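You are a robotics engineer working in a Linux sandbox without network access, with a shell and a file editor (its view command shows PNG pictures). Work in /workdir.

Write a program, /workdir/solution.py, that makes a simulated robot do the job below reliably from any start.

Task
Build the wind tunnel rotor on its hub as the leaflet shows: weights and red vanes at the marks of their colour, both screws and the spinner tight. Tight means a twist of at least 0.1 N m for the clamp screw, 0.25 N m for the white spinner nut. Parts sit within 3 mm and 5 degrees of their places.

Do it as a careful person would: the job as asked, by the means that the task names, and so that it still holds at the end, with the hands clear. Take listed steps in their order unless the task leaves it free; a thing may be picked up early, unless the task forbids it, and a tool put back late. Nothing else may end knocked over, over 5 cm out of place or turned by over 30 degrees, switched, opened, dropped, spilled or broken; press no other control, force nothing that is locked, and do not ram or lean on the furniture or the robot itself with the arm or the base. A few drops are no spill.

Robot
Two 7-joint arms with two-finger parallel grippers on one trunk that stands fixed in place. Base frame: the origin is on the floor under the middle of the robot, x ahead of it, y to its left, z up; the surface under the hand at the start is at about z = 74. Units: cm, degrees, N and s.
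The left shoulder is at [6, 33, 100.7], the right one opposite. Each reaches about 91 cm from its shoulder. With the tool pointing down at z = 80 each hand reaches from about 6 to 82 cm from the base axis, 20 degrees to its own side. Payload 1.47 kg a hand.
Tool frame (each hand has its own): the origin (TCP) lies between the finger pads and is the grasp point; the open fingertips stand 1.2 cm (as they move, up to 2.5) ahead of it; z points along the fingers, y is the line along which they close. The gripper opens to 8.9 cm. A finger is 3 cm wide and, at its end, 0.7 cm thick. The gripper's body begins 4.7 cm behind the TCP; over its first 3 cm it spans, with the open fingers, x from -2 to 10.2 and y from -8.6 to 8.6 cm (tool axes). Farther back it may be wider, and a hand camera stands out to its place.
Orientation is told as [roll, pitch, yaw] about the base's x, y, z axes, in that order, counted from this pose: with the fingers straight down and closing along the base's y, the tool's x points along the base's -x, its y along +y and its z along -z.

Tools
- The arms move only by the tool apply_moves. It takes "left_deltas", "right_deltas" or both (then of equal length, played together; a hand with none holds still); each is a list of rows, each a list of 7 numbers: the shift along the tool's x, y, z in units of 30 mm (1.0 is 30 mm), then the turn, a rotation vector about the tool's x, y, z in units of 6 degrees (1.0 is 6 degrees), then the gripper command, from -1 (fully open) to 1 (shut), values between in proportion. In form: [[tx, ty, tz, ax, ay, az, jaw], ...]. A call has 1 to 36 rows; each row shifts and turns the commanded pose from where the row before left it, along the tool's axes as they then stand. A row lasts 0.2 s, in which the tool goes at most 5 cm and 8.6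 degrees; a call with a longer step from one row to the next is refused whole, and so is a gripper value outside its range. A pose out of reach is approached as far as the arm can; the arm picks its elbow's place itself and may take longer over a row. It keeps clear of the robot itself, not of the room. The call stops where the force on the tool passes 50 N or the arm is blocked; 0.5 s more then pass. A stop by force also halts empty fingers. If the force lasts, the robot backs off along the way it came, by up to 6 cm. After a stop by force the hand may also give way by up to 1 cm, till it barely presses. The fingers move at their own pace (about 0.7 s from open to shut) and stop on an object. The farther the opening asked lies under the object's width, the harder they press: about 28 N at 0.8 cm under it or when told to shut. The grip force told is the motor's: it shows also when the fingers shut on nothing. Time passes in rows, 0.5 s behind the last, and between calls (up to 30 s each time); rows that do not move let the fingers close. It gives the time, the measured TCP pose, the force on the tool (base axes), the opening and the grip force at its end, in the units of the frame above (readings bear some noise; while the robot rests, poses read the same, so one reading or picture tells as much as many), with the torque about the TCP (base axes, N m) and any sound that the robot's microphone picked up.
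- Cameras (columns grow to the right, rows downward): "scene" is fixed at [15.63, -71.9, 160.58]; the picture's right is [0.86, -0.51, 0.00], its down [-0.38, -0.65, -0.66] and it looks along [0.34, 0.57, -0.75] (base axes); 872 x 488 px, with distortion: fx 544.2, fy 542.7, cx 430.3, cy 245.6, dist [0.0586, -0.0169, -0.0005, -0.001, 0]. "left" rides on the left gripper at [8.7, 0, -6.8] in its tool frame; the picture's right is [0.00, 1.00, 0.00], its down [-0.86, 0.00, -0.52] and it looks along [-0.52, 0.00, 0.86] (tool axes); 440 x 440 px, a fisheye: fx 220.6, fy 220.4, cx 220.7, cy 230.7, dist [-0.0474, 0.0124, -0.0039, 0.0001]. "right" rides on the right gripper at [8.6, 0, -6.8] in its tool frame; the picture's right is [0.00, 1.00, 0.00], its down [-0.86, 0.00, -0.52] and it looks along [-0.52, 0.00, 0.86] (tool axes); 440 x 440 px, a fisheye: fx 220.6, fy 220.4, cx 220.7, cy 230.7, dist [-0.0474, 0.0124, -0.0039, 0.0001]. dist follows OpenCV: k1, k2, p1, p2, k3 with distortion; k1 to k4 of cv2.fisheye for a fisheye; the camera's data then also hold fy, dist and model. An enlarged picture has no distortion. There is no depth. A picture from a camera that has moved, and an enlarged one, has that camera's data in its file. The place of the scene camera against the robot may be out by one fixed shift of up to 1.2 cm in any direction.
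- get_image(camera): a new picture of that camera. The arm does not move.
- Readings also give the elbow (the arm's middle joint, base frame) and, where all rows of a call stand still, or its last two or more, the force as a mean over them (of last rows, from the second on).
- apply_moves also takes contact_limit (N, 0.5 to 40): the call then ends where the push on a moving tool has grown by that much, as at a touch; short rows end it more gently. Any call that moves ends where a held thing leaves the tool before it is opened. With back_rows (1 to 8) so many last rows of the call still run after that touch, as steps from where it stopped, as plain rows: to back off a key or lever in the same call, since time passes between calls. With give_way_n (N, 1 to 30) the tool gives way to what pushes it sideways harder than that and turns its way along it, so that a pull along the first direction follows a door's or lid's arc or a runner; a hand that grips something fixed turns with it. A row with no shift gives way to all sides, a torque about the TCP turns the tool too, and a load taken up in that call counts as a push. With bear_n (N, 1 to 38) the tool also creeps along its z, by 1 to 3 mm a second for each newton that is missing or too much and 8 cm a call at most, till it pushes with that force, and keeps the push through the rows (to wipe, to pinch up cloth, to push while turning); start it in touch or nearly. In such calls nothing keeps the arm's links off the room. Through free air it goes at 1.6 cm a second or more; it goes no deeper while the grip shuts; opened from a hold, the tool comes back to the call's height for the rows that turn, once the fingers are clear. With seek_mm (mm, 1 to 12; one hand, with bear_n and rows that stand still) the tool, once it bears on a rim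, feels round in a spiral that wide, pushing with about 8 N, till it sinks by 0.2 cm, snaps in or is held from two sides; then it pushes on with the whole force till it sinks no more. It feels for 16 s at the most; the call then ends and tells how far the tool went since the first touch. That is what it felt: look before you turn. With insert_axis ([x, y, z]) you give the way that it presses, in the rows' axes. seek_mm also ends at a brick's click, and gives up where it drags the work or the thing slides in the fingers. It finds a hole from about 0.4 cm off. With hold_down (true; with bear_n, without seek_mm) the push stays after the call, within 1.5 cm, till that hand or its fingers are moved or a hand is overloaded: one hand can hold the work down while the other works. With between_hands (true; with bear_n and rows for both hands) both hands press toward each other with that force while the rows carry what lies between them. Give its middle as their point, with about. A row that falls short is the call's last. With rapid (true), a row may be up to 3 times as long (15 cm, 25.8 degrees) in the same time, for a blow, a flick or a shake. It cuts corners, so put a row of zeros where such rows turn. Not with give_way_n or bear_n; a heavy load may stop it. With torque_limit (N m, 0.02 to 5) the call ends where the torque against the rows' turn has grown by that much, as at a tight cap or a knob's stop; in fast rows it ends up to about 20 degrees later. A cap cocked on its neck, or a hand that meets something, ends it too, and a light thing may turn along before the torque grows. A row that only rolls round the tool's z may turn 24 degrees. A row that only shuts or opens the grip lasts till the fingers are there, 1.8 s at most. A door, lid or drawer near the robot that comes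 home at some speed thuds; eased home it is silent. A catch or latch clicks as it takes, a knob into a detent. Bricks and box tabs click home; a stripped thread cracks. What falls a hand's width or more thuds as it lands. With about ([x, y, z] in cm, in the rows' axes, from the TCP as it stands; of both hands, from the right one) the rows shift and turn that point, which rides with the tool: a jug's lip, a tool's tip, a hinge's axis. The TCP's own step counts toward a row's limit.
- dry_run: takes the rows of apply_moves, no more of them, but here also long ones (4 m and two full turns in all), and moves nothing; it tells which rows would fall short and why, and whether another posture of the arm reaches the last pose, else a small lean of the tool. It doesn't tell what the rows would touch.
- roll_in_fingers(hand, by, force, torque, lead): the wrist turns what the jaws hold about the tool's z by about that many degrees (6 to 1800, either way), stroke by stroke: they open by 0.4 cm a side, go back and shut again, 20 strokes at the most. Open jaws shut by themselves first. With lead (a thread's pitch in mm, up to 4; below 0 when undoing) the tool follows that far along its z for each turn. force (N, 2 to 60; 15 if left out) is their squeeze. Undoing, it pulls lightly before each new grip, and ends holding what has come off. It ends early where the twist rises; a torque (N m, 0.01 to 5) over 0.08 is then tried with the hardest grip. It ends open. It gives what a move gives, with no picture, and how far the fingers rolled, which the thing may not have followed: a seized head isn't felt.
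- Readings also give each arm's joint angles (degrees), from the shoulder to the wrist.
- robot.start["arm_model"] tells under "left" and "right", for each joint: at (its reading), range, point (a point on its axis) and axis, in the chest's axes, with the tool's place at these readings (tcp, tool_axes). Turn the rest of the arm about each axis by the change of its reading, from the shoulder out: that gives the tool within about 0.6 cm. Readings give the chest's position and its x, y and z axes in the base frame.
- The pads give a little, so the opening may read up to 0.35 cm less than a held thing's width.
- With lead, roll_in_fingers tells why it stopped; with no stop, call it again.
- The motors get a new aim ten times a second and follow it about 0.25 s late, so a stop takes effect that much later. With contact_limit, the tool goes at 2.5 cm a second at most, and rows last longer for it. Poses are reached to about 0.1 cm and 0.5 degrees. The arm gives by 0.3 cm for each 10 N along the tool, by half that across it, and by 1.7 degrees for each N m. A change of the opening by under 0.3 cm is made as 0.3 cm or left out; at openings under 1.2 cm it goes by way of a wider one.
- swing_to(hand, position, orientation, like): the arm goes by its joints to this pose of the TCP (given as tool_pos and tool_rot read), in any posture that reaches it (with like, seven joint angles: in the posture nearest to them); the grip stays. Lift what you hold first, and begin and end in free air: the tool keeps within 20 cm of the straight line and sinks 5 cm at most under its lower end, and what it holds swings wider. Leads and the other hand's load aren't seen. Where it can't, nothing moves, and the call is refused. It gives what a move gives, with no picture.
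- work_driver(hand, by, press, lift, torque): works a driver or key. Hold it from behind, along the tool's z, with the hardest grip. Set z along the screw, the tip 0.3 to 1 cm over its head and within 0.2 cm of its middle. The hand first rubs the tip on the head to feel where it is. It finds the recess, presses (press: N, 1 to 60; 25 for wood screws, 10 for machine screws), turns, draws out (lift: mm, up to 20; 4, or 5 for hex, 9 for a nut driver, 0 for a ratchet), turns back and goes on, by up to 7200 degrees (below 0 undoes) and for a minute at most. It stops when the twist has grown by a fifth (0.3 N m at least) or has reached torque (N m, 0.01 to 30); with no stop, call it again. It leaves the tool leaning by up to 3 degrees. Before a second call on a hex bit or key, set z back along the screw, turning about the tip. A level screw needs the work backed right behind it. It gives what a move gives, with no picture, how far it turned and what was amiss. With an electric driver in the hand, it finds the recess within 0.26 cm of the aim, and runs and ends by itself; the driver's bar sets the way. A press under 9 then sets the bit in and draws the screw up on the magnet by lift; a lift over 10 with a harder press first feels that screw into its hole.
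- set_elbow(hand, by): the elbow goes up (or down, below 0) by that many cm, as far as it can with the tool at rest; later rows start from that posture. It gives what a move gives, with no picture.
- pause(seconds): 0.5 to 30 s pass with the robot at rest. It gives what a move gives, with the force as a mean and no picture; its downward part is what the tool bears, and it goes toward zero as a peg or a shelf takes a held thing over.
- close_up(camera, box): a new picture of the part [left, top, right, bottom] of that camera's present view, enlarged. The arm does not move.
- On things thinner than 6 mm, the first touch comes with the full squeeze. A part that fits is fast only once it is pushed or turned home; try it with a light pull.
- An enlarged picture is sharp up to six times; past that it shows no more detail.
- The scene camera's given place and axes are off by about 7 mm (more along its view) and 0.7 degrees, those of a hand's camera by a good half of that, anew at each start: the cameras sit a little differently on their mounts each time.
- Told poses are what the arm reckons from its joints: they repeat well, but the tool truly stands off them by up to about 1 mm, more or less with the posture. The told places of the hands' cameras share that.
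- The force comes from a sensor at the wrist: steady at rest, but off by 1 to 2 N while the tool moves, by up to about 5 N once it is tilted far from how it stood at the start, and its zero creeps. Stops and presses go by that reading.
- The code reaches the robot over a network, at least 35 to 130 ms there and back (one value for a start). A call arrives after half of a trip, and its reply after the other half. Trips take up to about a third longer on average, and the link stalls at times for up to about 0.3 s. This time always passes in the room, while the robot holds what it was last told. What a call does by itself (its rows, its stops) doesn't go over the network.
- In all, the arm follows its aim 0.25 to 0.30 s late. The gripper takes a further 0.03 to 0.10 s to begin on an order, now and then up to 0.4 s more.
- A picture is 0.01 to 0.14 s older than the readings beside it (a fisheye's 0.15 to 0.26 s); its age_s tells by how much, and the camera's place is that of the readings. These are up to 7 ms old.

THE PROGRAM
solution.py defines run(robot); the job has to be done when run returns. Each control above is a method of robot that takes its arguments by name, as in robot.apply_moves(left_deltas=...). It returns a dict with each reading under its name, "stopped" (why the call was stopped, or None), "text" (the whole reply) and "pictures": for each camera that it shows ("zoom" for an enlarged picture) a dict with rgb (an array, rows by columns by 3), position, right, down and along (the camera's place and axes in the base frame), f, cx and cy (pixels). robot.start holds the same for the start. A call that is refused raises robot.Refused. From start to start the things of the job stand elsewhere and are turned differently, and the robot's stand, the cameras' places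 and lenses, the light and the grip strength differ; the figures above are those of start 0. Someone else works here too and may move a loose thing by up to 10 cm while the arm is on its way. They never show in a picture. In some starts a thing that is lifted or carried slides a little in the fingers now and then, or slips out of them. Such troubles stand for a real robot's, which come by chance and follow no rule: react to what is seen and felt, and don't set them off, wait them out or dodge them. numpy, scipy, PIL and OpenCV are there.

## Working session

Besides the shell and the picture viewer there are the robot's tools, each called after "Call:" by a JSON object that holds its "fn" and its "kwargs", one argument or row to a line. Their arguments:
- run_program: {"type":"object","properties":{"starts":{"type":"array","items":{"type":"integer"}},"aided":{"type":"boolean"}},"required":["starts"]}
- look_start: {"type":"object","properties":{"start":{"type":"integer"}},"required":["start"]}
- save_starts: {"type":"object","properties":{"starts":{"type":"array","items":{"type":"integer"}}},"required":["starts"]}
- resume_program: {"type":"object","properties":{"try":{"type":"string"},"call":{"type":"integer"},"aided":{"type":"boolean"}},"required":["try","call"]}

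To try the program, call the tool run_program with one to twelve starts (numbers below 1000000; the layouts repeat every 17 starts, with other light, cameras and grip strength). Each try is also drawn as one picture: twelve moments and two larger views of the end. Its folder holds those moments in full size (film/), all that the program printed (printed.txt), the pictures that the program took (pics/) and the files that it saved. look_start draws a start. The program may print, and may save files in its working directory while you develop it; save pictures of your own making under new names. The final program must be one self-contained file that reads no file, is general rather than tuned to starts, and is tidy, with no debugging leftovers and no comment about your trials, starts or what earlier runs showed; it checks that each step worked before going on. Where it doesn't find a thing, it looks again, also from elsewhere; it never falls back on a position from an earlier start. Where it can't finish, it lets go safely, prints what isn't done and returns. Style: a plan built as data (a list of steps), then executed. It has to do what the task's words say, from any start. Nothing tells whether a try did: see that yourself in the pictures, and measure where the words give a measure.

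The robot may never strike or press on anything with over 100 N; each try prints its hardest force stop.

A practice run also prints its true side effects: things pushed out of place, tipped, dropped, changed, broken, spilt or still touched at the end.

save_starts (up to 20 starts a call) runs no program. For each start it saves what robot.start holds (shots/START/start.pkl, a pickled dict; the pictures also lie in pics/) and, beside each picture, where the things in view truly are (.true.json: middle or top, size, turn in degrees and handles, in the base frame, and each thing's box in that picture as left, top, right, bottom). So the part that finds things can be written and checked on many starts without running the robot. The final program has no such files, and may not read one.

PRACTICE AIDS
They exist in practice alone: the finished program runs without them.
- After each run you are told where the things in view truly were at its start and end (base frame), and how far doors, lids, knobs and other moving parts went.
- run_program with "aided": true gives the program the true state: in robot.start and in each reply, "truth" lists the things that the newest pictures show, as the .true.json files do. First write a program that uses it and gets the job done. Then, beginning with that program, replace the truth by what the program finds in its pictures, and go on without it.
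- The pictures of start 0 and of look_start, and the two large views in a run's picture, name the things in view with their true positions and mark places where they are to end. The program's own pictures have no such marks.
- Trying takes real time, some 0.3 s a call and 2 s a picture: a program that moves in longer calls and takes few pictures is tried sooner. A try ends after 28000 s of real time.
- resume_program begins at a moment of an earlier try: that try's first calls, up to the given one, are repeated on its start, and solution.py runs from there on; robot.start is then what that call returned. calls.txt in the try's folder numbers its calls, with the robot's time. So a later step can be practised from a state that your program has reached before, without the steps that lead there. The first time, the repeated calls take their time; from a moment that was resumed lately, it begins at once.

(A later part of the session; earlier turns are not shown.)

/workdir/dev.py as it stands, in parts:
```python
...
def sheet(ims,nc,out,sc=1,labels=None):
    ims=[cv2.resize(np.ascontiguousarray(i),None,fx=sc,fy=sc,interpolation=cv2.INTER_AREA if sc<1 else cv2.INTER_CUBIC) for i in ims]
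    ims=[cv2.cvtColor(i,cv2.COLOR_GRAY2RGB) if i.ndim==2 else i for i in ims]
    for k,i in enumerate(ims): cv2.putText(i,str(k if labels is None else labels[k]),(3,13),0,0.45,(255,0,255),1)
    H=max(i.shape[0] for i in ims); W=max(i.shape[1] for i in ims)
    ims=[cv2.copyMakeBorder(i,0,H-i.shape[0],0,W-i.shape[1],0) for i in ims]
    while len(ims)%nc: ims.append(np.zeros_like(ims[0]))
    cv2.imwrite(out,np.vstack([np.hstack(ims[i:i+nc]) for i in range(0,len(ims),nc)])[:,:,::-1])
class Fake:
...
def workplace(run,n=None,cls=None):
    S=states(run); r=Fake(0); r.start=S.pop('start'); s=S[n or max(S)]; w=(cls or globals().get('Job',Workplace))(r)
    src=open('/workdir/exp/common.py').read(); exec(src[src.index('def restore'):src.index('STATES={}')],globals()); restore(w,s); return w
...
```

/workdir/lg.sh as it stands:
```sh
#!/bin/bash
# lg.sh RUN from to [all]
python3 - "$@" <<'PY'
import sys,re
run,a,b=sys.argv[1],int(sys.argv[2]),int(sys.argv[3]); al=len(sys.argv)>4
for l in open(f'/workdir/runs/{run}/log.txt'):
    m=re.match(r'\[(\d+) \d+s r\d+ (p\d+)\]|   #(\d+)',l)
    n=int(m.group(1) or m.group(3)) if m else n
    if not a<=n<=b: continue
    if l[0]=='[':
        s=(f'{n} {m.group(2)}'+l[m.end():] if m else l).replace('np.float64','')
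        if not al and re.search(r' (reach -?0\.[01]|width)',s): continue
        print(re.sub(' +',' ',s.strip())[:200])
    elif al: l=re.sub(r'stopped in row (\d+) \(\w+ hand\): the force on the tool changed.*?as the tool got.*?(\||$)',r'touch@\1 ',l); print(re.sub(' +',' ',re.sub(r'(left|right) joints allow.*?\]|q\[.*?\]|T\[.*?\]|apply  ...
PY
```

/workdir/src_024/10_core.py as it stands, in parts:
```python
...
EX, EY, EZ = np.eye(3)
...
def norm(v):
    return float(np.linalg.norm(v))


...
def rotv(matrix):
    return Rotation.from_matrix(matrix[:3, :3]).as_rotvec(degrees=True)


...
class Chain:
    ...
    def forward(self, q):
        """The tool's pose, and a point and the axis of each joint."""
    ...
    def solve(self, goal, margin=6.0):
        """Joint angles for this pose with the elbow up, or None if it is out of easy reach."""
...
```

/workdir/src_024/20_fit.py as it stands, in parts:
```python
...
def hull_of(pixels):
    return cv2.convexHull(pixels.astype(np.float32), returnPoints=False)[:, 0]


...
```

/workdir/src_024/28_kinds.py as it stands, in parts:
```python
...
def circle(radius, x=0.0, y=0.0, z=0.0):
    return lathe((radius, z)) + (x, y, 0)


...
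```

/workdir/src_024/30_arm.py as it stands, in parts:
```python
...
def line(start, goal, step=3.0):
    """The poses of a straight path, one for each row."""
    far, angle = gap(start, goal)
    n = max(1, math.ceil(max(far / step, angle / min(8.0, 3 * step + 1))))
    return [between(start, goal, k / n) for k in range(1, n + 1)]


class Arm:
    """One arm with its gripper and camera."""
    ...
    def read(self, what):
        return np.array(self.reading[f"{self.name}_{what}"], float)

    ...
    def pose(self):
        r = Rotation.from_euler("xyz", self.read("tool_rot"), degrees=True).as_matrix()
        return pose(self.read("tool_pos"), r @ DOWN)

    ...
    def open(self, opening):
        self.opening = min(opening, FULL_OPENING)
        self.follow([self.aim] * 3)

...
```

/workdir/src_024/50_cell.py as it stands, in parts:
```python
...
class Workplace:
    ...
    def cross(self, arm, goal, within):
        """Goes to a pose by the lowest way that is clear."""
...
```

View /workdir/v/a.png

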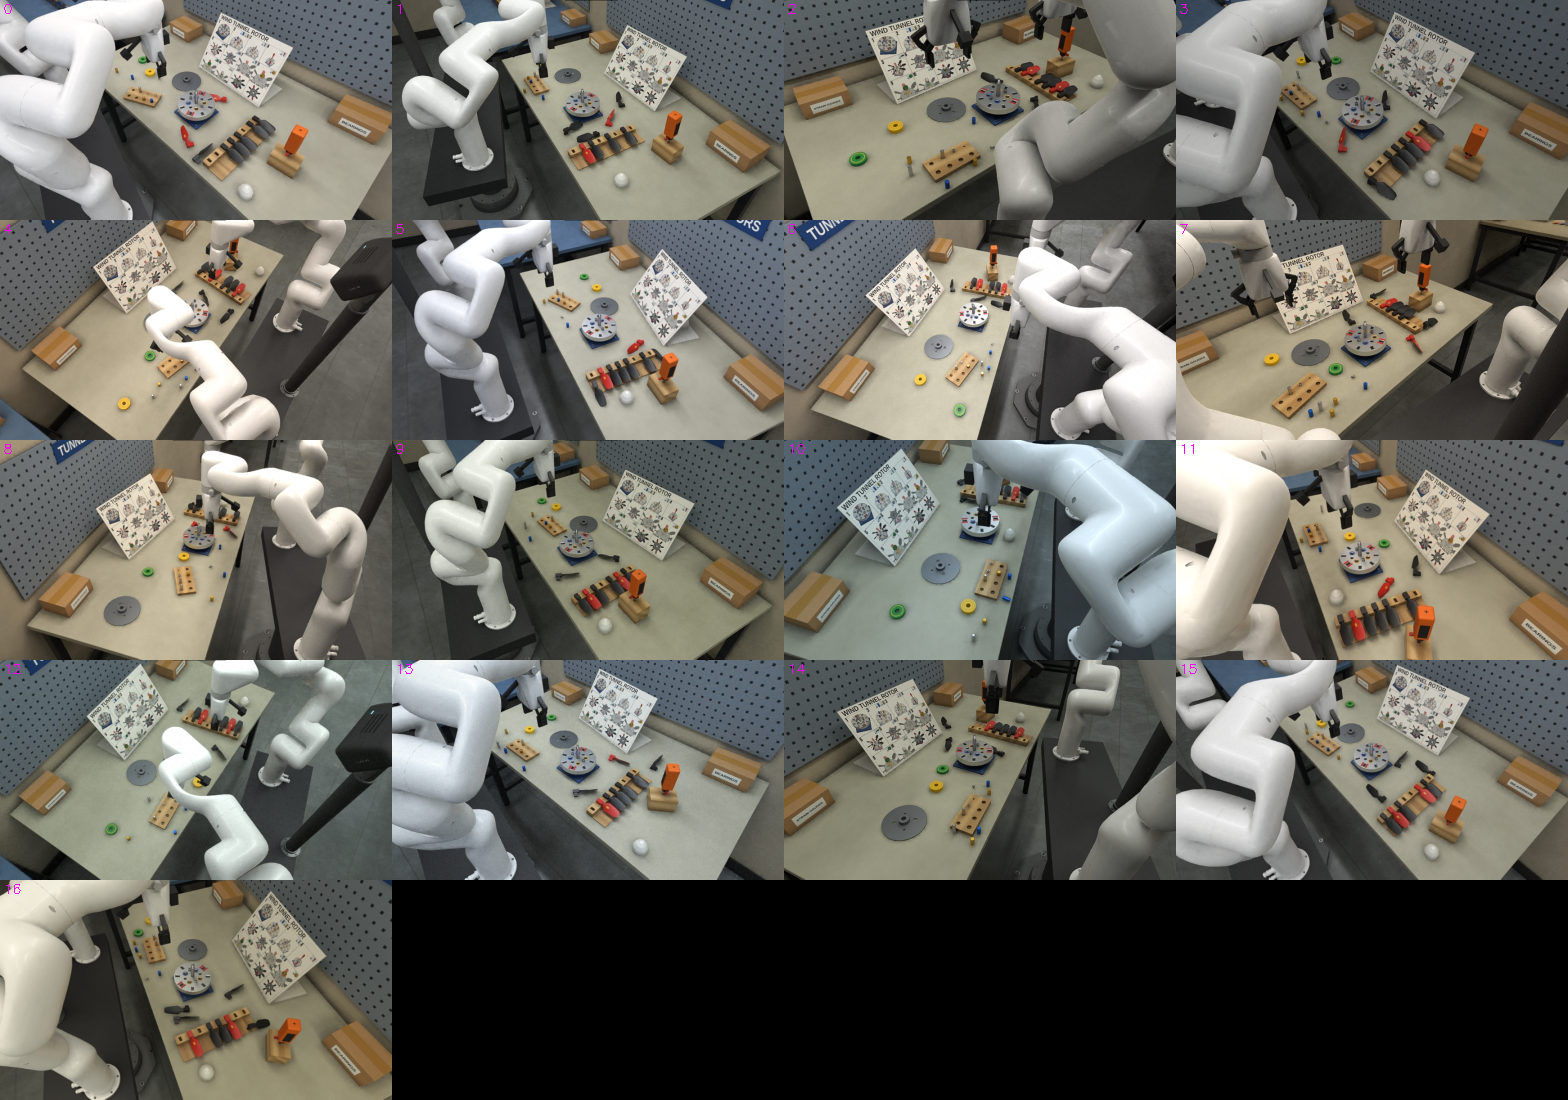

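```bash
cd /workdir && cat > t21.py <<'E'
exec(open('/workdir/dev.py').read())
def balls(chain,q):
    T,P,A=chain.forward(q); W=P[5]; f=A[4]; s=-A[5]; z=A[6]
    out=[]
    for along,aside,r in ((0,-0.5,4.6),(0,6.2,4.6),(-5,6.2,4.6),(-10,4,4.6),(-14,1,4.6),(-19,0,4.8),(-25,0,4.8)):
        out.append([*(W+along*f+aside*s),r])
    out.append([*(P[6]-9.7*z),4.6]); out.append([*(P[6]-4*z),4.6])
    out.append([*P[3],5.5]); out.append([*(P[3]-7*A[3]),5.5])
    return np.array(out)
ims=[]
for n,side in ((4,'left'),(12,'left'),(8,'left'),(6,'left'),(1,'right'),(6,'right')):
    r=Fake(n); p=r.start['pictures']['scene']; im=cv2.resize(p['rgb'],None,fx=2,fy=2); a=Arm(r,side); B=balls(a.chain,a.read('joint angles'))
    R=np.array([p['right'],p['down'],p['along']]); c=(B[:,:3]-p['position'])@R.T
    px=cv2.projectPoints(c,np.zeros(3),np.zeros(3),np.array([[p['f'],0,p['cx']],[0,p['fy'],p['cy']],[0,0,1]]),np.array(p['dist'],float))[0][:,0]*2
    for u,cc,b in zip(px,c,B): cv2.circle(im,tuple(np.int32(u)),int(2*p['f']*b[3]/cc[2]),(255,0,0),1)
    x,y=np.int32(px[:9].mean(0)); im=cv2.copyMakeBorder(im,250,250,250,250,0)[y:y+500,x:x+500]; ims.append(im)
sheet(ims,3,'v/a.png',1)
E
python3 t21.py
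```

```text
Traceback (most recent call last):
  File "/workdir/t21.py", line 17, in <module>
    sheet(ims,3,'v/a.png',1)
    ~~~~~^^^^^^^^^^^^^^^^^^^
  File "<string>", line 15, in sheet
cv2.error: OpenCV(4.12.0) /io/opencv/modules/imgproc/src/resize.cpp:4208: error: (-215:Assertion failed) !ssize.empty() in function 'resize'
```

View /workdir/v/a.png

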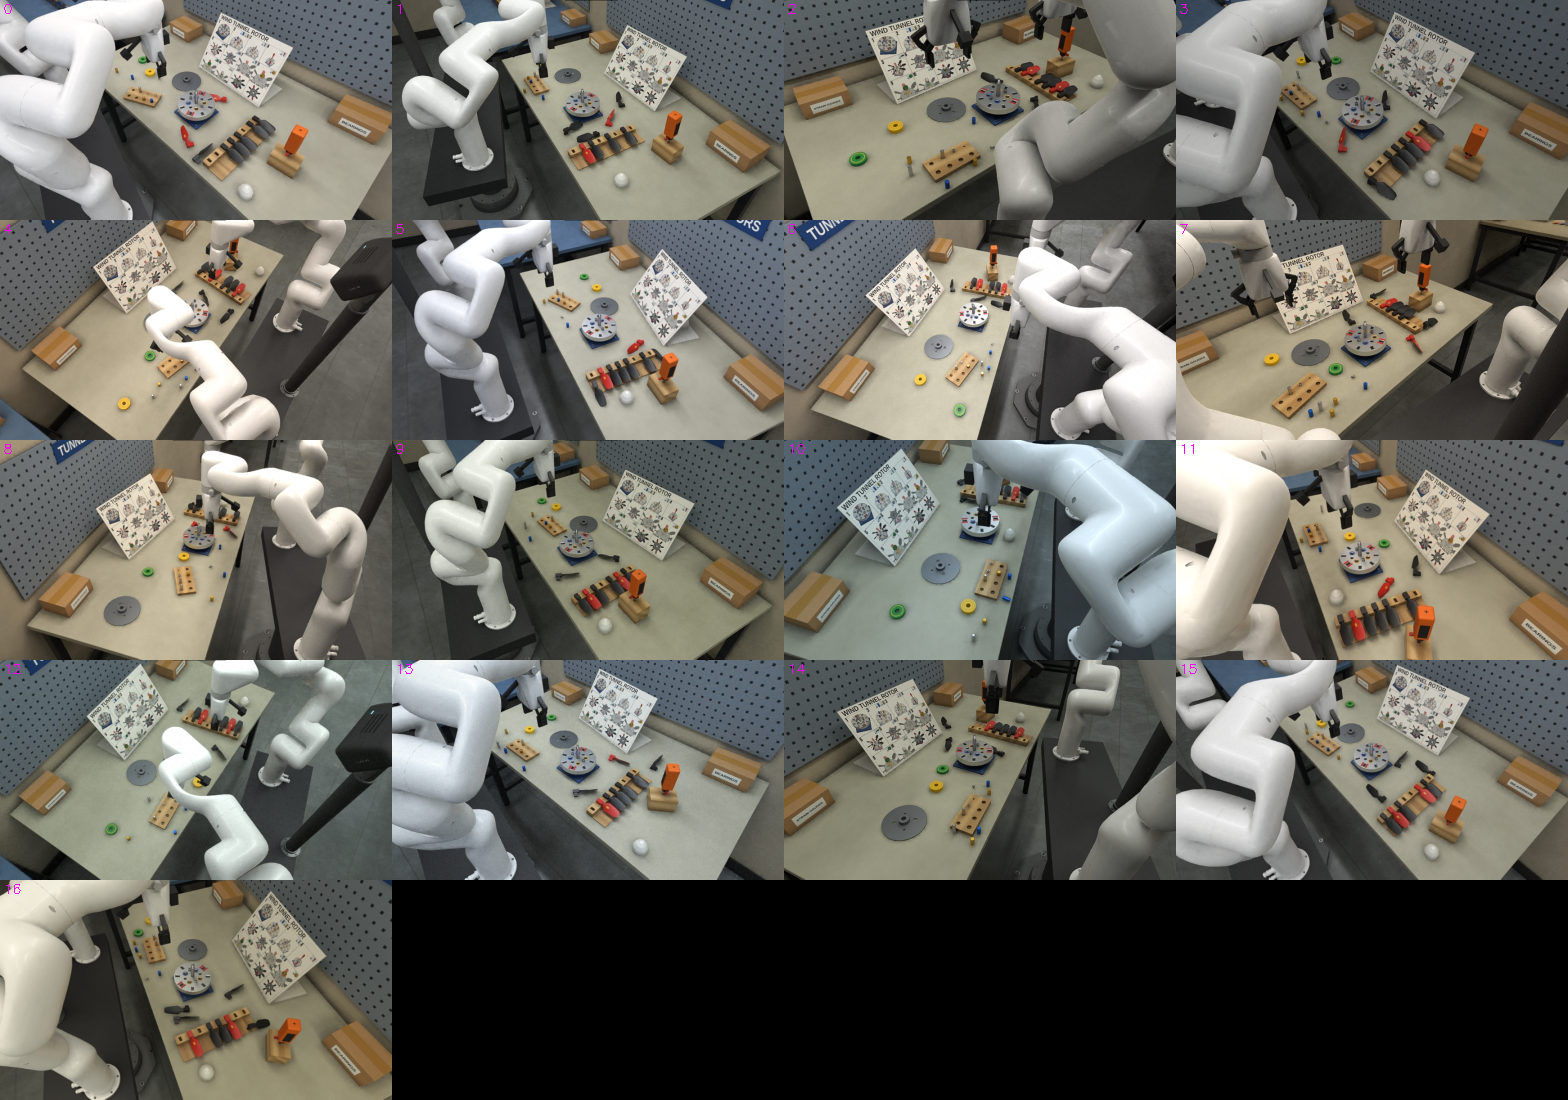

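```bash
cd /workdir && sed -i "s/x,y=np.int32(px\[:9\].mean(0));/x,y=np.maximum(np.int32(px[:9].mean(0)),0);/; s/,(1,'right'),(6,'right')//; s/sheet(ims,3,'v\/a.png',1)/sheet(ims,4,'v\/a.png',.75)/" t21.py && python3 t21.py && echo ok
```

```text
ok
```

View /workdir/v/a.png

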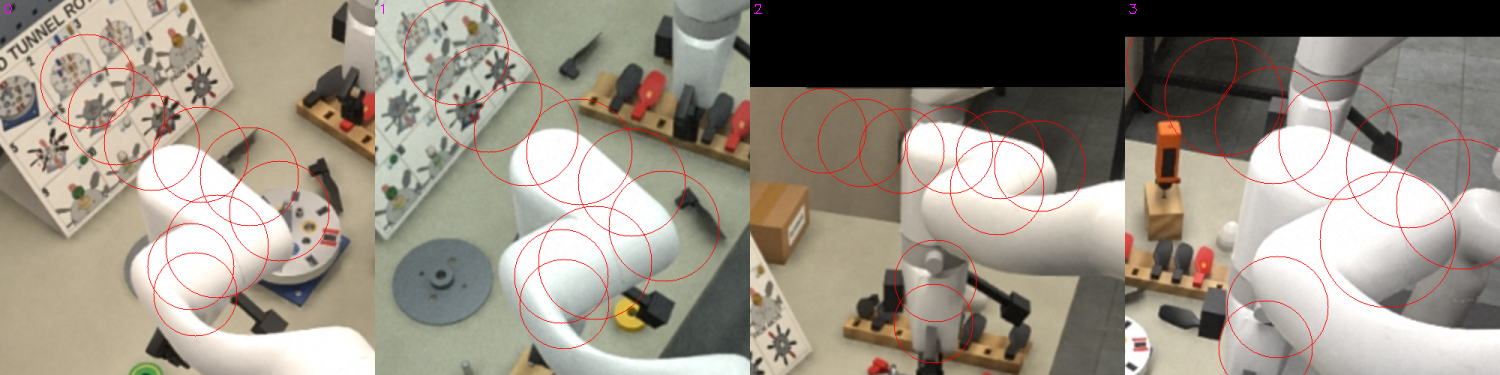

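```bash
cd /workdir && cat > t21.py <<'E'
exec(open('/workdir/dev.py').read())
ims=[]
for n,side in ((4,'left'),(12,'left'),(8,'left')):
    r=Fake(n); p=r.start['pictures']['scene']; im=cv2.resize(p['rgb'],None,fx=3,fy=3); a=Arm(r,side)
    T,P,A=a.chain.forward(a.read('joint angles')); print(n,A.round(2).tolist(),(P-P[5]).round(1).tolist(),T[:3,3]-P[5])
    f=A[4]*np.sign(A[4]@(P[5]-P[3])); s=A[5]*np.sign(np.cross(EZ,f)@A[5]); W=P[5]
    R=np.array([p['right'],p['down'],p['along']])
    def pr(X): return cv2.projectPoints((np.array(X)-p['position'])@R.T,np.zeros(3),np.zeros(3),np.array([[p['f'],0,p['cx']],[0,p['fy'],p['cy']],[0,0,1]]),np.array(p['dist'],float))[0][:,0]*3
    u=s if n!=8 else np.cross(f,s)
    for al in range(-30,16,5):
        q=np.int32(pr([W+al*f-10*u,W+al*f+10*u])); cv2.line(im,tuple(q[0]),tuple(q[1]),(255,0,0) if al else (0,0,255),1)
    for b in range(-10,11,5):
        q=np.int32(pr([W-30*f+b*u,W+15*f+b*u])); cv2.line(im,tuple(q[0]),tuple(q[1]),(255,0,0) if b else (0,0,255),1)
    x,y=np.maximum(np.int32(pr([W-8*f])[0]),0); im=cv2.copyMakeBorder(im,350,350,350,350,0)[y:y+700,x:x+700]; ims.append(im)
sheet(ims,3,'v/a.png',.7)
E
python3 t21.py
```

```text
4 [[0.0, 0.0, -1.0], [0.64, 0.77, 0.0], [0.33, -0.27, -0.9], [0.39, 0.91, -0.13], [-0.91, 0.4, 0.06], [0.4, 0.92, -0.0], [-0.0, 0.0, 1.0]] [[-26.9, 6.5, -34.3], [-26.9, 6.5, -34.3], [-36.7, 14.5, -7.8], [-32.2, 12.9, -5.7], [0.0, 0.0, 0.0], [0.0, 0.0, 0.0], [7.0, -3.1, -9.7]] [  6.962  -3.069 -24.677]
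12 [[0.0, 0.0, -1.0], [0.56, 0.83, 0.0], [0.13, -0.09, -0.99], [0.62, 0.78, 0.01], [-0.78, 0.62, -0.05], [0.62, 0.78, -0.0], [-0.0, 0.0, 1.0]] [[-26.7, 21.7, -39.1], [-26.7, 21.7, -39.1], [-30.6, 24.3, -10.2], [-26.5, 21.1, -9.3], [0.0, 0.0, 0.0], [0.0, 0.0, 0.0], [6.0, -4.7, -9.7]] [  5.969  -4.755 -24.678]
8 [[0.0, 0.0, -1.0], [0.47, 0.88, 0.0], [-0.12, 0.06, -0.99], [0.64, 0.77, -0.03], [-0.77, 0.64, 0.08], [0.64, 0.77, 0.0], [0.0, -0.0, 1.0]] [[-34.4, 27.2, -33.2], [-34.4, 27.2, -33.2], [-30.9, 25.3, -4.2], [-26.9, 22.0, -4.9], [0.0, 0.0, 0.0], [0.0, 0.0, 0.0], [5.8, -4.8, -9.7]] [  5.813  -4.789 -24.708]
```

View /workdir/v/a.png

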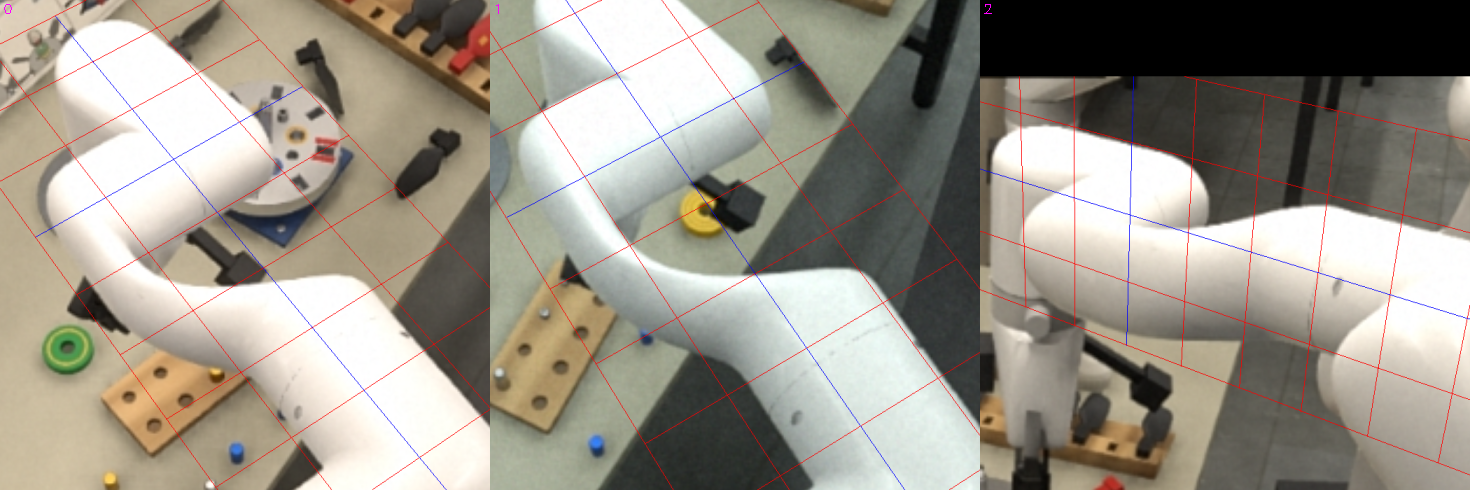

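```bash
cd /workdir && head -c 600 runs/024_start7/calls.txt; echo; sed -n 586,587p runs/024_start7/calls.txt | cut -c1-400; cat > t22.py <<'E'
import re
exec(open('/workdir/dev.py').read())
def track(chain,q,path,W=np.ones(7)):
    q=q.copy()
    for goal in path:
        for _ in range(2):
            now,points,axes=chain.forward(q)
            error=np.r_[(goal[:3,3]-now[:3,3])/30,np.radians(rotv(goal[:3,:3]@now[:3,:3].T))]
            jac=np.vstack([np.cross(axes,now[:3,3]-points).T/30,axes.T])*W
            q+=W*np.degrees(jac.T@np.linalg.solve(jac@jac.T+2e-4*np.eye(6),error))
    return q
res=[]
for run in ('024_start7','024_start8','024_start11'):
    w=workplace(run); last={}
    for l in open(f'runs/{run}/log.txt'):
        m=re.match(r'   #(\d+) (\w+) (\w) (\d+) .* q\[(.*?)\] (.*)',l)
        if not m: continue
        arm=w.arms[m.group(3)=='r']; q=np.array(eval(m.group(5)),float); q0=last.get(arm); last[arm]=q
        if q0 is None or m.group(2)!='apply' or np.abs(q-q0).max()<8: continue
        c=arm.chain; A,B=c.forward(q0)[0],c.forward(q)[0]
        path=[pose(A[:3,3]*(1-s)+B[:3,3]*s,c.forward(q0+(q-q0)*s)[0][:3,:3]) for s in np.linspace(0,1,13)[1:]]
        p=track(c,q0,path); s=c.solve(B,0); P=c.forward(q)[1]
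        e=lambda x:[norm(c.forward(x)[1][k]-P[k]) for k in (3,5)] if x is not None else [np.nan]*2
        res.append([*e(p),*e(s),q[2],q[5],np.abs(q-q0).max()])
res=np.array(res); print(len(res)); print(np.nanpercentile(res,[5,50,80,90,97,100],axis=0).round(1))
E
python3 t22.py
```

```text
1 1.3 s apply_moves
2 3.9 s apply_moves
3 7.6 s swing_to
4 8.5 s apply_moves
5 11.2 s apply_moves
6 15.1 s swing_to
7 18.1 s apply_moves
8 19.0 s apply_moves
9 19.1 s close_up
10 23.1 s apply_moves
11 23.9 s apply_moves
12 24.1 s close_up
13 28.6 s apply_moves
14 33.1 s apply_moves
15 34.0 s apply_moves
16 34.1 s close_up
17 38.1 s apply_moves
18 38.9 s apply_moves
19 39.1 s close_up
20 43.0 s apply_moves
21 43.9 s apply_moves
22 44.0 s close_up
23 49.1 s apply_moves
24 50.0 s apply_moves
25 50.1 s close_up
26 57.5 s apply_moves
27 58.4 s apply_moves
28 58.5 s close_up
29 71.3 s apply_moves
30
586 1357.1 s apply_moves
587 1358.2 s apply_moves
895
[[  0.    0.    0.1   0.  -38.   32.    9. ]
 [  0.1   0.    2.8   0.7  19.   64.   44. ]
 [  0.5   0.1   7.7   2.   46.   84.  104.2]
 [  1.    0.2  12.1   3.1  64.   95.  171.6]
 [  3.4   0.7  20.1   4.9 117.2  99.  203. ]
 [ 17.9  14.9  36.8  11.8 154.  122.  270. ]]
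```

```bash
cd /workdir && cat > t23.py <<'E'
import re,glob
for d in sorted(glob.glob('/workdir/runs/02*')):
    try: L=open(d+'/log.txt').read().split('\n')
    except: continue
    step='';t0=None;lifts=0
    for i,l in enumerate(L):
        if 'STEP' in l: step=l.split('STEP')[1]
        if '] width' in l: t0=i; lifts+=1
        if 'left the tool' in l or 'slipped' in l and 'left the tool' not in L[i-1] or 'load2' in l:
            m=re.search(r'#(\d+) \w+ (\w) (\d+) (\{.*?\}) p(\[.*?\]).*stopped in row (\d+)',l)
            prev=[x for x in L[t0:i] if x.startswith('   #')]
            print(d[14:],step,'lift',lifts,'calls since',len(prev),m.groups() if m else re.sub(' +',' ',l)[:110],'thud' in l, re.search(r'p(\[.*?\])',prev[-1]).group(1) if prev and m else '')
E
python3 t23.py
```

```text
020_start9  fit black vane 3 lift 13 calls since 0 ('377', 'r', '9', "{'contact_limit': 25}", '[45.33, -38.02, 82.23]', '7') False 
020_start9  fit black vane 3 lift 14 calls since 5 [398 885s r811 p90] load2 [ 0.15 0.04 -0.1 ] 0.42 0.58 1 False 
020_start9  fit yellow ring 1 lift 22 calls since 1 ('573', 'l', '36', '{}', '[53.52, 28.41, 88.69]', '4') False [53.43, 28.45, 78.11]
020_start9  start the spinner on its thread lift 25 calls since 6 [631 1480s r1538 p138] load2 [-0.02 0.05 0.71] 0.76 0.54 1 False 
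021_start0  tighten screw 2 lift 22 calls since 13 [580 1479s r2115 p125] load2 [ 0.02 -0.18 0.06] 0.24 0.60 1 False 
021_start0  put the driver back lift 22 calls since 24 [593 1527s r2188 p127] load2 [ 0.3 -0.15 0.19] 1.69 0.86 0 False 
021_start1  fit dowel pin 2 lift 7 calls since 0 ('268', 'l', '7', "{'contact_limit': 25}", '[52.96, -16.3, 87.54]', '7') False 
021_start10  tighten screw 2 lift 22 calls since 14 [572 1447s r2101 p122] load2 [-0.13 -0.23 -0.02] 1.28 0.63 1 False 
021_start10  fit yellow ring 1 lift 23 calls since 0 ('597', 'l', '5', "{'contact_limit': 25}", '[46.52, 27.72, 78.25]', '5') False 
021_start10  fit green ring 1 lift 25 calls since 1 ('630', 'l', '36', '{}', '[70.46, 34.29, 87.32]', '4') False [70.38, 34.33, 78.08]
021_start12  fit red vane 1 lift 7 calls since 5 [271 580s r1223 p62] load2 [-0.02 -0.04 0.15] 3.55 0.65 1 False 
021_start12  fit red vane 2 lift 8 calls since 6 [294 640s r1279 p66] load2 [-0.04 -0.01 0.73] 1.95 0.79 1 False 
021_start12  fit black vane 5 lift 17 calls since 1 ('459', 'r', '18', '{}', '[32.65, -49.16, 88.99]', '6') False [30.19, -50.97, 82.93]
021_start12  fit black vane 6 lift 21 calls since 0 ('538', 'r', '5', "{'contact_limit': 25}", '[64.73, -58.23, 78.66]', '5') False 
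021_start12  fit clamp disc 1 lift 25 calls since 0 ('610', 'r', '5', "{'contact_limit': 25}", '[63.96, 2.04, 78.55]', '5') False 
021_start12  tighten screw 2 lift 29 calls since 14 [703 1745s r2348 p159] load2 [-0.02 -0.18 0.47] 0.14 0.65 1 False 
024_start11  fit brass weight 2 lift 4 calls since 1 ('201', 'r', '36', '{}', '[42.64, 1.83, 96.03]', '29') True [29.69, 22.71, 79.9]
024_start11  fit red vane 2 lift 12 calls since 5 [391 840s r1028 p85] load2 [-0.01 0.16 0.13] 0.78 0.64 1 False 
024_start11  fit black vane 5 lift 20 calls since 5 [547 1230s r1436 p114] load2 [0. 0.1 0.07] 0.51 0.74 1 False 
024_start11  tighten screw 1 lift 25 calls since 6 [663 1511s r1741 p138] load2 [-0.19 0.07 0.16] 0.47 0.75 1 False 
024_start11  start the spinner on its thread lift 28 calls since 1 ('749', 'l', '36', '{}', '[30.93, -17.06, 90.85]', '5') False [30.82, -17.08, 78.02]
024_start11  start the spinner on its thread lift 29 calls since 7 [773 1793s r2055 p160] load2 [-0.11 0.03 0.06] 1.98 0.80 1 False 
024_start15  fit black vane 3 lift 13 calls since 0 ('447', 'r', '5', "{'contact_limit': 25}", '[79.01, -29.47, 78.8]', '5') False 
024_start15  fit black vane 3 lift 16 calls since 7 [487 1032s r1193 p96] load2 [-0.01 -0.02 0.15] 0.47 0.68 1 False 
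024_start15  fit black vane 5 lift 18 calls since 2 [519 1101s r1264 p102] load2 [ 0.05 -0.05 0.36] 7.51 0.84 0 False 
024_start15  fit black vane 6 lift 19 calls since 5 [548 1161s r1325 p106] load2 [ 0.1 -0.05 0.57] 0.75 0.58 1 False 
024_start15  tighten screw 1 lift 23 calls since 5 [644 1376s r1553 p127] load2 [-0.02 -0. 0.35] 0.10 0.58 1 False 
024_start16  fit black vane 6 lift 19 calls since 5 [522 1201s r1362 p108] load2 [-0.2 -0.02 -0.13] 2.20 0.36 1 False 
024_start2  fit blue weight 2 lift 2 calls since 1 ('165', 'r', '36', '{}', '[32.16, 38.44, 90.73]', '5') False [32.1, 38.47, 80.37]
024_start3  fit screw 1 lift 21 calls since 0 ('554', 'r', '6', '{}', '[43.92, -1.98, 93.82]', '3') False 
024_start3  tighten screw 1 lift 25 calls since 6 [631 1422s r1585 p138] load2 [-0.11 0.01 0.07] 0.00 0.73 1 False 
024_start6  fit brass weight 1 lift 3 calls since 1 ('194', 'l', '36', '{}', '[55.98, -1.43, 95.99]', '35') True [53.61, 20.64, 81.55]
024_start6  fit dowel pin 1 lift 7 calls since 0 ('359', 'r', '5', "{'contact_limit': 25}", '[47.57, 16.99, 81.24]', '5') False 
024_start6  fit dowel pin 1 lift 8 calls since 1 ('379', 'r', '36', '{}', '[57.29, 0.48, 96.01]', '23') True [47.49, 16.81, 81.18]
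024_start6  fit black vane 6 lift 22 calls since 7 [660 1505s r1589 p156] load2 [-0.08 0.06 0.2 ] 0.41 0.85 1 False 
024_start6  tighten screw 1 lift 27 calls since 5 [783 1808s r1876 p188] load2 [-0.02 0.01 0.16] 0.45 0.63 1 False 
024_start6  tighten screw 2 lift 27 calls since 18 [799 1862s r1953 p191] load2 [-0.04 -0.14 0.14] 0.30 0.68 1 False 
024_start6  put the driver back lift 27 calls since 29 [812 1906s r2021 p193] load2 [ 0.06 -0.12 0.27] 0.82 0.75 0 False 
024_start7  fit brass weight 2 lift 4 calls since 1 ('199', 'r', '26', '{}', '[30.2, 20.3, 95.44]', '6') True [30.19, 20.34, 79.93]
024_start7  fit red vane 1 lift 9 calls since 10 [367 801s r960 p78] load2 [ 0.03 -0.04 0.29] 2.51 0.73 1 False 
024_start7  fit black vane 5 lift 18 calls since 2 [566 1314s r1470 p120] load2 [-0.03 -0.04 0.07] 2.50 0.92 0 False 
024_start7  fit black vane 6 lift 20 calls since 9 [613 1435s r1586 p129] load2 [0.32 0.05 0.23] 2.87 0.79 1 False 
024_start7  tighten screw 2 lift 25 calls since 13 [946 2148s r2219 p225] load2 [ 0.01 0.03 -0.09] 1.14 0.62 1 False 
```

```bash
cd /workdir && grep -h refused runs/024*/log.txt | cut -c1-300; ./lg.sh 024_start11 418 440 f | sed -E 's/T\[[^]]*\]//; s/(left|right) joints allow[^]]*\]//' | cut -c1-220
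```

```text
   refused swing_to it found no way there; nothing moved
 #418 apply r 23 {} p[43.53, 5.85, 89.62] r[0.1, -37.5, 64.9] F[-0.1, 0.3, -0.3]  w1.8 g28.2 q[2, 8, 47, 135, 56, 6, 108] 
 #419 apply l 19 {} p[47.29, 14.35, 97.47] r[37.7, -0.4, 154.9] F[-0.5, -0.5, 0.0]  w2.67 g0.1 q[-1, 4, 8, 115, 36, 77, -31] 
421 p92 handover [0.16 0.1 0.03] [ 1.96 0.69 -0.23] 0.66
 #422 apply l 17 {'contact_limit': 4.0} p[45.73, 10.15, 91.57] r[35.5, -0.3, 154.5] F[-0.5, -0.6, 0.1]  w2.67 g0.0 q[3, 6, 12, 122, 38, 65, -31] 
422 p92 reach 0.09 [ 0.04 0.01 -0.09]
 #423 apply l 3 {} p[45.74, 10.17, 91.57] r[35.5, -0.3, 154.5] F[0.0, 0.0, 0.0]  w1.8 g28.1 q[3, 6, 12, 122, 38, 65, -31] 
423 p92 width 1.80 1.80
 #424 apply r 3 {} p[43.52, 5.83, 89.65] r[0.1, -37.5, 64.9] F[0.0, 0.4, -0.1]  w2.4 g0.0 q[2, 8, 47, 135, 56, 6, 108] 
 #425 apply r 5 {} p[41.58, 1.69, 95.59] r[0.0, -37.5, 64.8] F[-0.2, 0.3, -0.3]  w2.4 g0.1 q[-3, -14, 46, 140, 62, 25, 108] 
 #426 apply r 24 {} p[33.09, -44.97, 114.03] r[-0.2, -0.1, 160.1] F[-0.4, 0.2, -0.3]  w2.4 g0.0 q[-7, -34, -11, 118, -6, 95, 4] 
 #427 swing r 0 p[33.03, -44.98, 114.03] r[-0.2, -0.1, 160.2] F[-0.1, 0.3, -0.3]  w2.4 g0.0 q[-24, -33, 0, 118, 0, 95, -4]
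 #428 apply l 18 {} p[50.18, 0.03, 87.3] r[0.1, -0.3, -118.4] F[0.1, -0.4, -0.4]  w1.8 g28.5 q[32, 21, 5, 106, -2, 53, 100] 
429 p93 load [ 0.01 0.15 -0.11] 0.00 0.89
429 p93 no clear way -2.21
 #430 apply r 30 {} p[39.2, -8.27, 103.72] r[29.2, -22.2, -96.3] F[-1.5, 0.6, 0.0]  w8.88 g0.1 q[6, -19, 43, 126, -25, 69, -32] stopped in row 19 (left hand): the arm was blocked (arm near the other arm); the commanded p
 #431 apply r 1 {'contact_limit': 1} p[38.83, -8.25, 103.7] r[29.2, -22.2, -96.5] F[-0.8, 0.6, -0.6]  w8.88 g0.0 q[7, -19, 43, 126, -25, 69, -32]  | stops so far: 1
431 p93 TROUBLE fit black vane 1 the right arm met something on its way
 #432 apply r 5 {} p[35.55, -5.36, 109.8] r[29.2, -22.1, -96.5] F[-0.9, 0.6, -0.7]  w8.88 g0.0 q[8, -20, 46, 115, -22, 81, -33]  | stops so far: 1
 #433 apply l 5 {'contact_limit': 25} p[50.21, 0.04, 88.83] r[0.1, -0.3, -118.4] F[0.5, -0.2, -0.3]  w1.8 g28.1 q[32, 20, 5, 105, -2, 55, 99]  | stops so far: 1
433 p93 no clear way -1.53
 #434 apply r 26 {} p[32.91, -45.07, 114.03] r[0.0, -0.1, 159.7] F[-0.4, 0.3, -0.1]  w8.88 g0.2 q[-24, -33, 0, 118, 0, 95, -4]  | stops so far: 1
 #435 apply l 29 {} p[59.91, 26.04, 82.74] r[11.7, -13.8, 45.0] F[0.4, -0.8, -0.3]  w1.8 g27.4 q[-2, 27, 18, 106, -32, 56, -100]  | stops so far: 1
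 #436 apply l 16 {'contact_limit': 4.0} p[59.93, 26.01, 78.69] r[11.7, -13.9, 45.1] F[0.3, -0.8, 0.0]  w1.8 g28.2 q[-1, 32, 16, 107, -34, 51, -97] touch@14 stops so far: 1 | touch@14
 #437 apply l 3 {} p[59.94, 26.0, 78.69] r[12.2, -13.8, 45.0] F[0.6, -0.7, -0.1]  w2.4 g0.0 q[-1, 32, 16, 106, -34, 52, -97]  | stops so far: 1
 #438 apply l 5 {} p[59.83, 23.75, 85.78] r[12.1, -13.9, 45.0] F[0.5, -0.6, -0.2]  w2.4 g0.0 q[0, 26, 19, 103, -30, 61, -100]  | stops so far: 1
438 p93 STEP fit black vane 1
 #439 apply l 10 {} p[56.64, 19.46, 88.84] r[0.0, -0.3, 80.0] F[0.4, -0.5, -0.4]  w8.88 g0.1 q[-4, 16, 21, 111, -7, 54, -80]  | stops so far: 1
 #440 apply l 1 {} p[56.64, 19.47, 88.84] r[0.0, -0.3, 80.0] F[0.4, -0.5, -0.5]  w8.88 g0.2 q[-4, 16, 21, 111, -7, 54, -80]  | stops so far: 1
```

```bash
cd /workdir && cat t12.py | head -40; python3 an.py 024_start1 | grep -A14 "start1 " | cut -c1-150 | tail -9; python3 an.py 024_start5 | tail -5| cut -c1-150; python3 an.py 024_start14 | tail -5| cut -c1-150; cat > top.py <<'E'
# top.py RUN [call] : top view of the model
exec(open('/workdir/dev.py').read())
def top(w,sc=7,low=(20,-65),high=(100,50),extra=()):
    im=np.full((int((high[0]-low[0])*sc),int((high[1]-low[1])*sc),3),225,np.uint8)
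    C=dict(red=(220,40,40),black=(30,30,30),blue=(40,80,220),yellow=(220,190,20),green=(30,160,60),wood=(200,150,90),orange=(255,120,0),metal=(120,0,120))
    P=[(p[:,2].max(),p,C.get(t.kind.colour,(160,160,170))) for t in [*w.things,*extra] for p in t.pieces]
    for _,p,c in sorted(P,key=lambda x:x[0]):
        px=np.c_[high[1]-p[:,1],high[0]-p[:,0]]*sc; h=np.int32(px[hull_of(px)]); cv2.fillConvexPoly(im,h,c); cv2.polylines(im,[h],True,(255,255,255),1)
    return im
if __name__=='__main__':
    ims=[]
    for a in sys.argv[1:]:
        r,_,n=a.partition('@'); ims.append(top(workplace(r,int(n) if n else None),6,high=(100,20)))
    sheet(ims,3,'v/a.png',1,sys.argv[1:])
E
python3 top.py 024_start1 024_start5 024_start14
```

```text
exec(open('t11.py').read().split("if __name")[0])
def why(w,t,grips=None):
    print('==',t.kind.name,t.middle,'z-axis',t.where[:3,2],'x',t.where[:3,0])
    for i,g in enumerate(grips or sum(GRIPS[t.kind],[])):
        best=None
        for l in t.kind.alike:
            T=t.where@l@g.tool
            if tilt_of(T,-EZ)>(95 if t.kind is DRIVER else 70): continue
            pts=hand(round(g.width+g.play,1)).skin; P=[T@shift(z=-d) for d in (.15,1.5,3,5,7.5)]
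            c=min([(clearance([o],pts,P,floor=0),o.kind.name) for o in w.obstacles(t)]+[(clearance([],pts,P),'bench')])
            r=(c,tilt_of(T,-EZ),[[None if q is None else int(q[6]) for q in (a.chain.solve(p) for p in (T,T@shift(z=-7.5),moved(T,8*EZ)))] for a in w.arms])
            if best is None or r[0]>best[0]: best=r
        if best and best[0][0]>-9: print(i,'w%.1f c%.1f'%(g.width,g.cost),'%.2f %s'%best[0],'tilt %.0f'%best[1],best[2])
if __name__=='__main__':
  for n,p in ((0,(45,-27)),(1,(77,-13)),(13,(90,-30)),(15,(77,-25)),(16,(31,8))):
    w=cell(n); why(w,min(w.things,key=lambda t:norm(t.middle[:2]-p)))
  w=cell(1); why(w,w.loose(DRIVER)[0])
  G=sum(GRIPS[DRIVER],[])
  for a in G: print(' '.join(str(len(pairings(DRIVER,a,b))) for b in G), '%.0f'%tilt_of(a.tool,-EZ), a.tool[:3,0].round(1))
  327/p58 pressed 0.56
  328/p58 TROUBLE fit dowel pin 2 the top of the dowel pin is 0.6 cm off its height
  341/p58 pressed 0.52
  342/p58 TROUBLE fit dowel pin 2 the top of the dowel pin is 0.5 cm off its height
  355/p58 pressed 0.12
  427/p74 TROUBLE fit black vane 1 there is no way to get at the black vane
  438/p77 TROUBLE fit black vane 1 there is no way to get at the black vane
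== 024_start11 last: tighten the spinner | seeks 8 links (9.8, 'driver', '538') elbow (106, '769')
  193/p49 height brass weight -0.20
  485/p90 TROUBLE fit black vane 5 there is no way to get at the black vane
  494/p93 TROUBLE fit black vane 5 there is no way to get at the black vane
  503/p96 TROUBLE fit black vane 5 there is no way to get at the black vane
  512/p99 TROUBLE fit black vane 5 there is no way to get at the black vane
  521/p102 TROUBLE fit black vane 5 there is no way to get at the black vane
  645/p147 TROUBLE fit screw 1 there is no way to get at the screw
  654/p150 TROUBLE fit screw 1 there is no way to get at the screw
  663/p153 TROUBLE fit screw 1 there is no way to get at the screw
  672/p156 TROUBLE fit screw 1 there is no way to get at the screw
  681/p159 TROUBLE fit screw 1 there is no way to get at the screw
```

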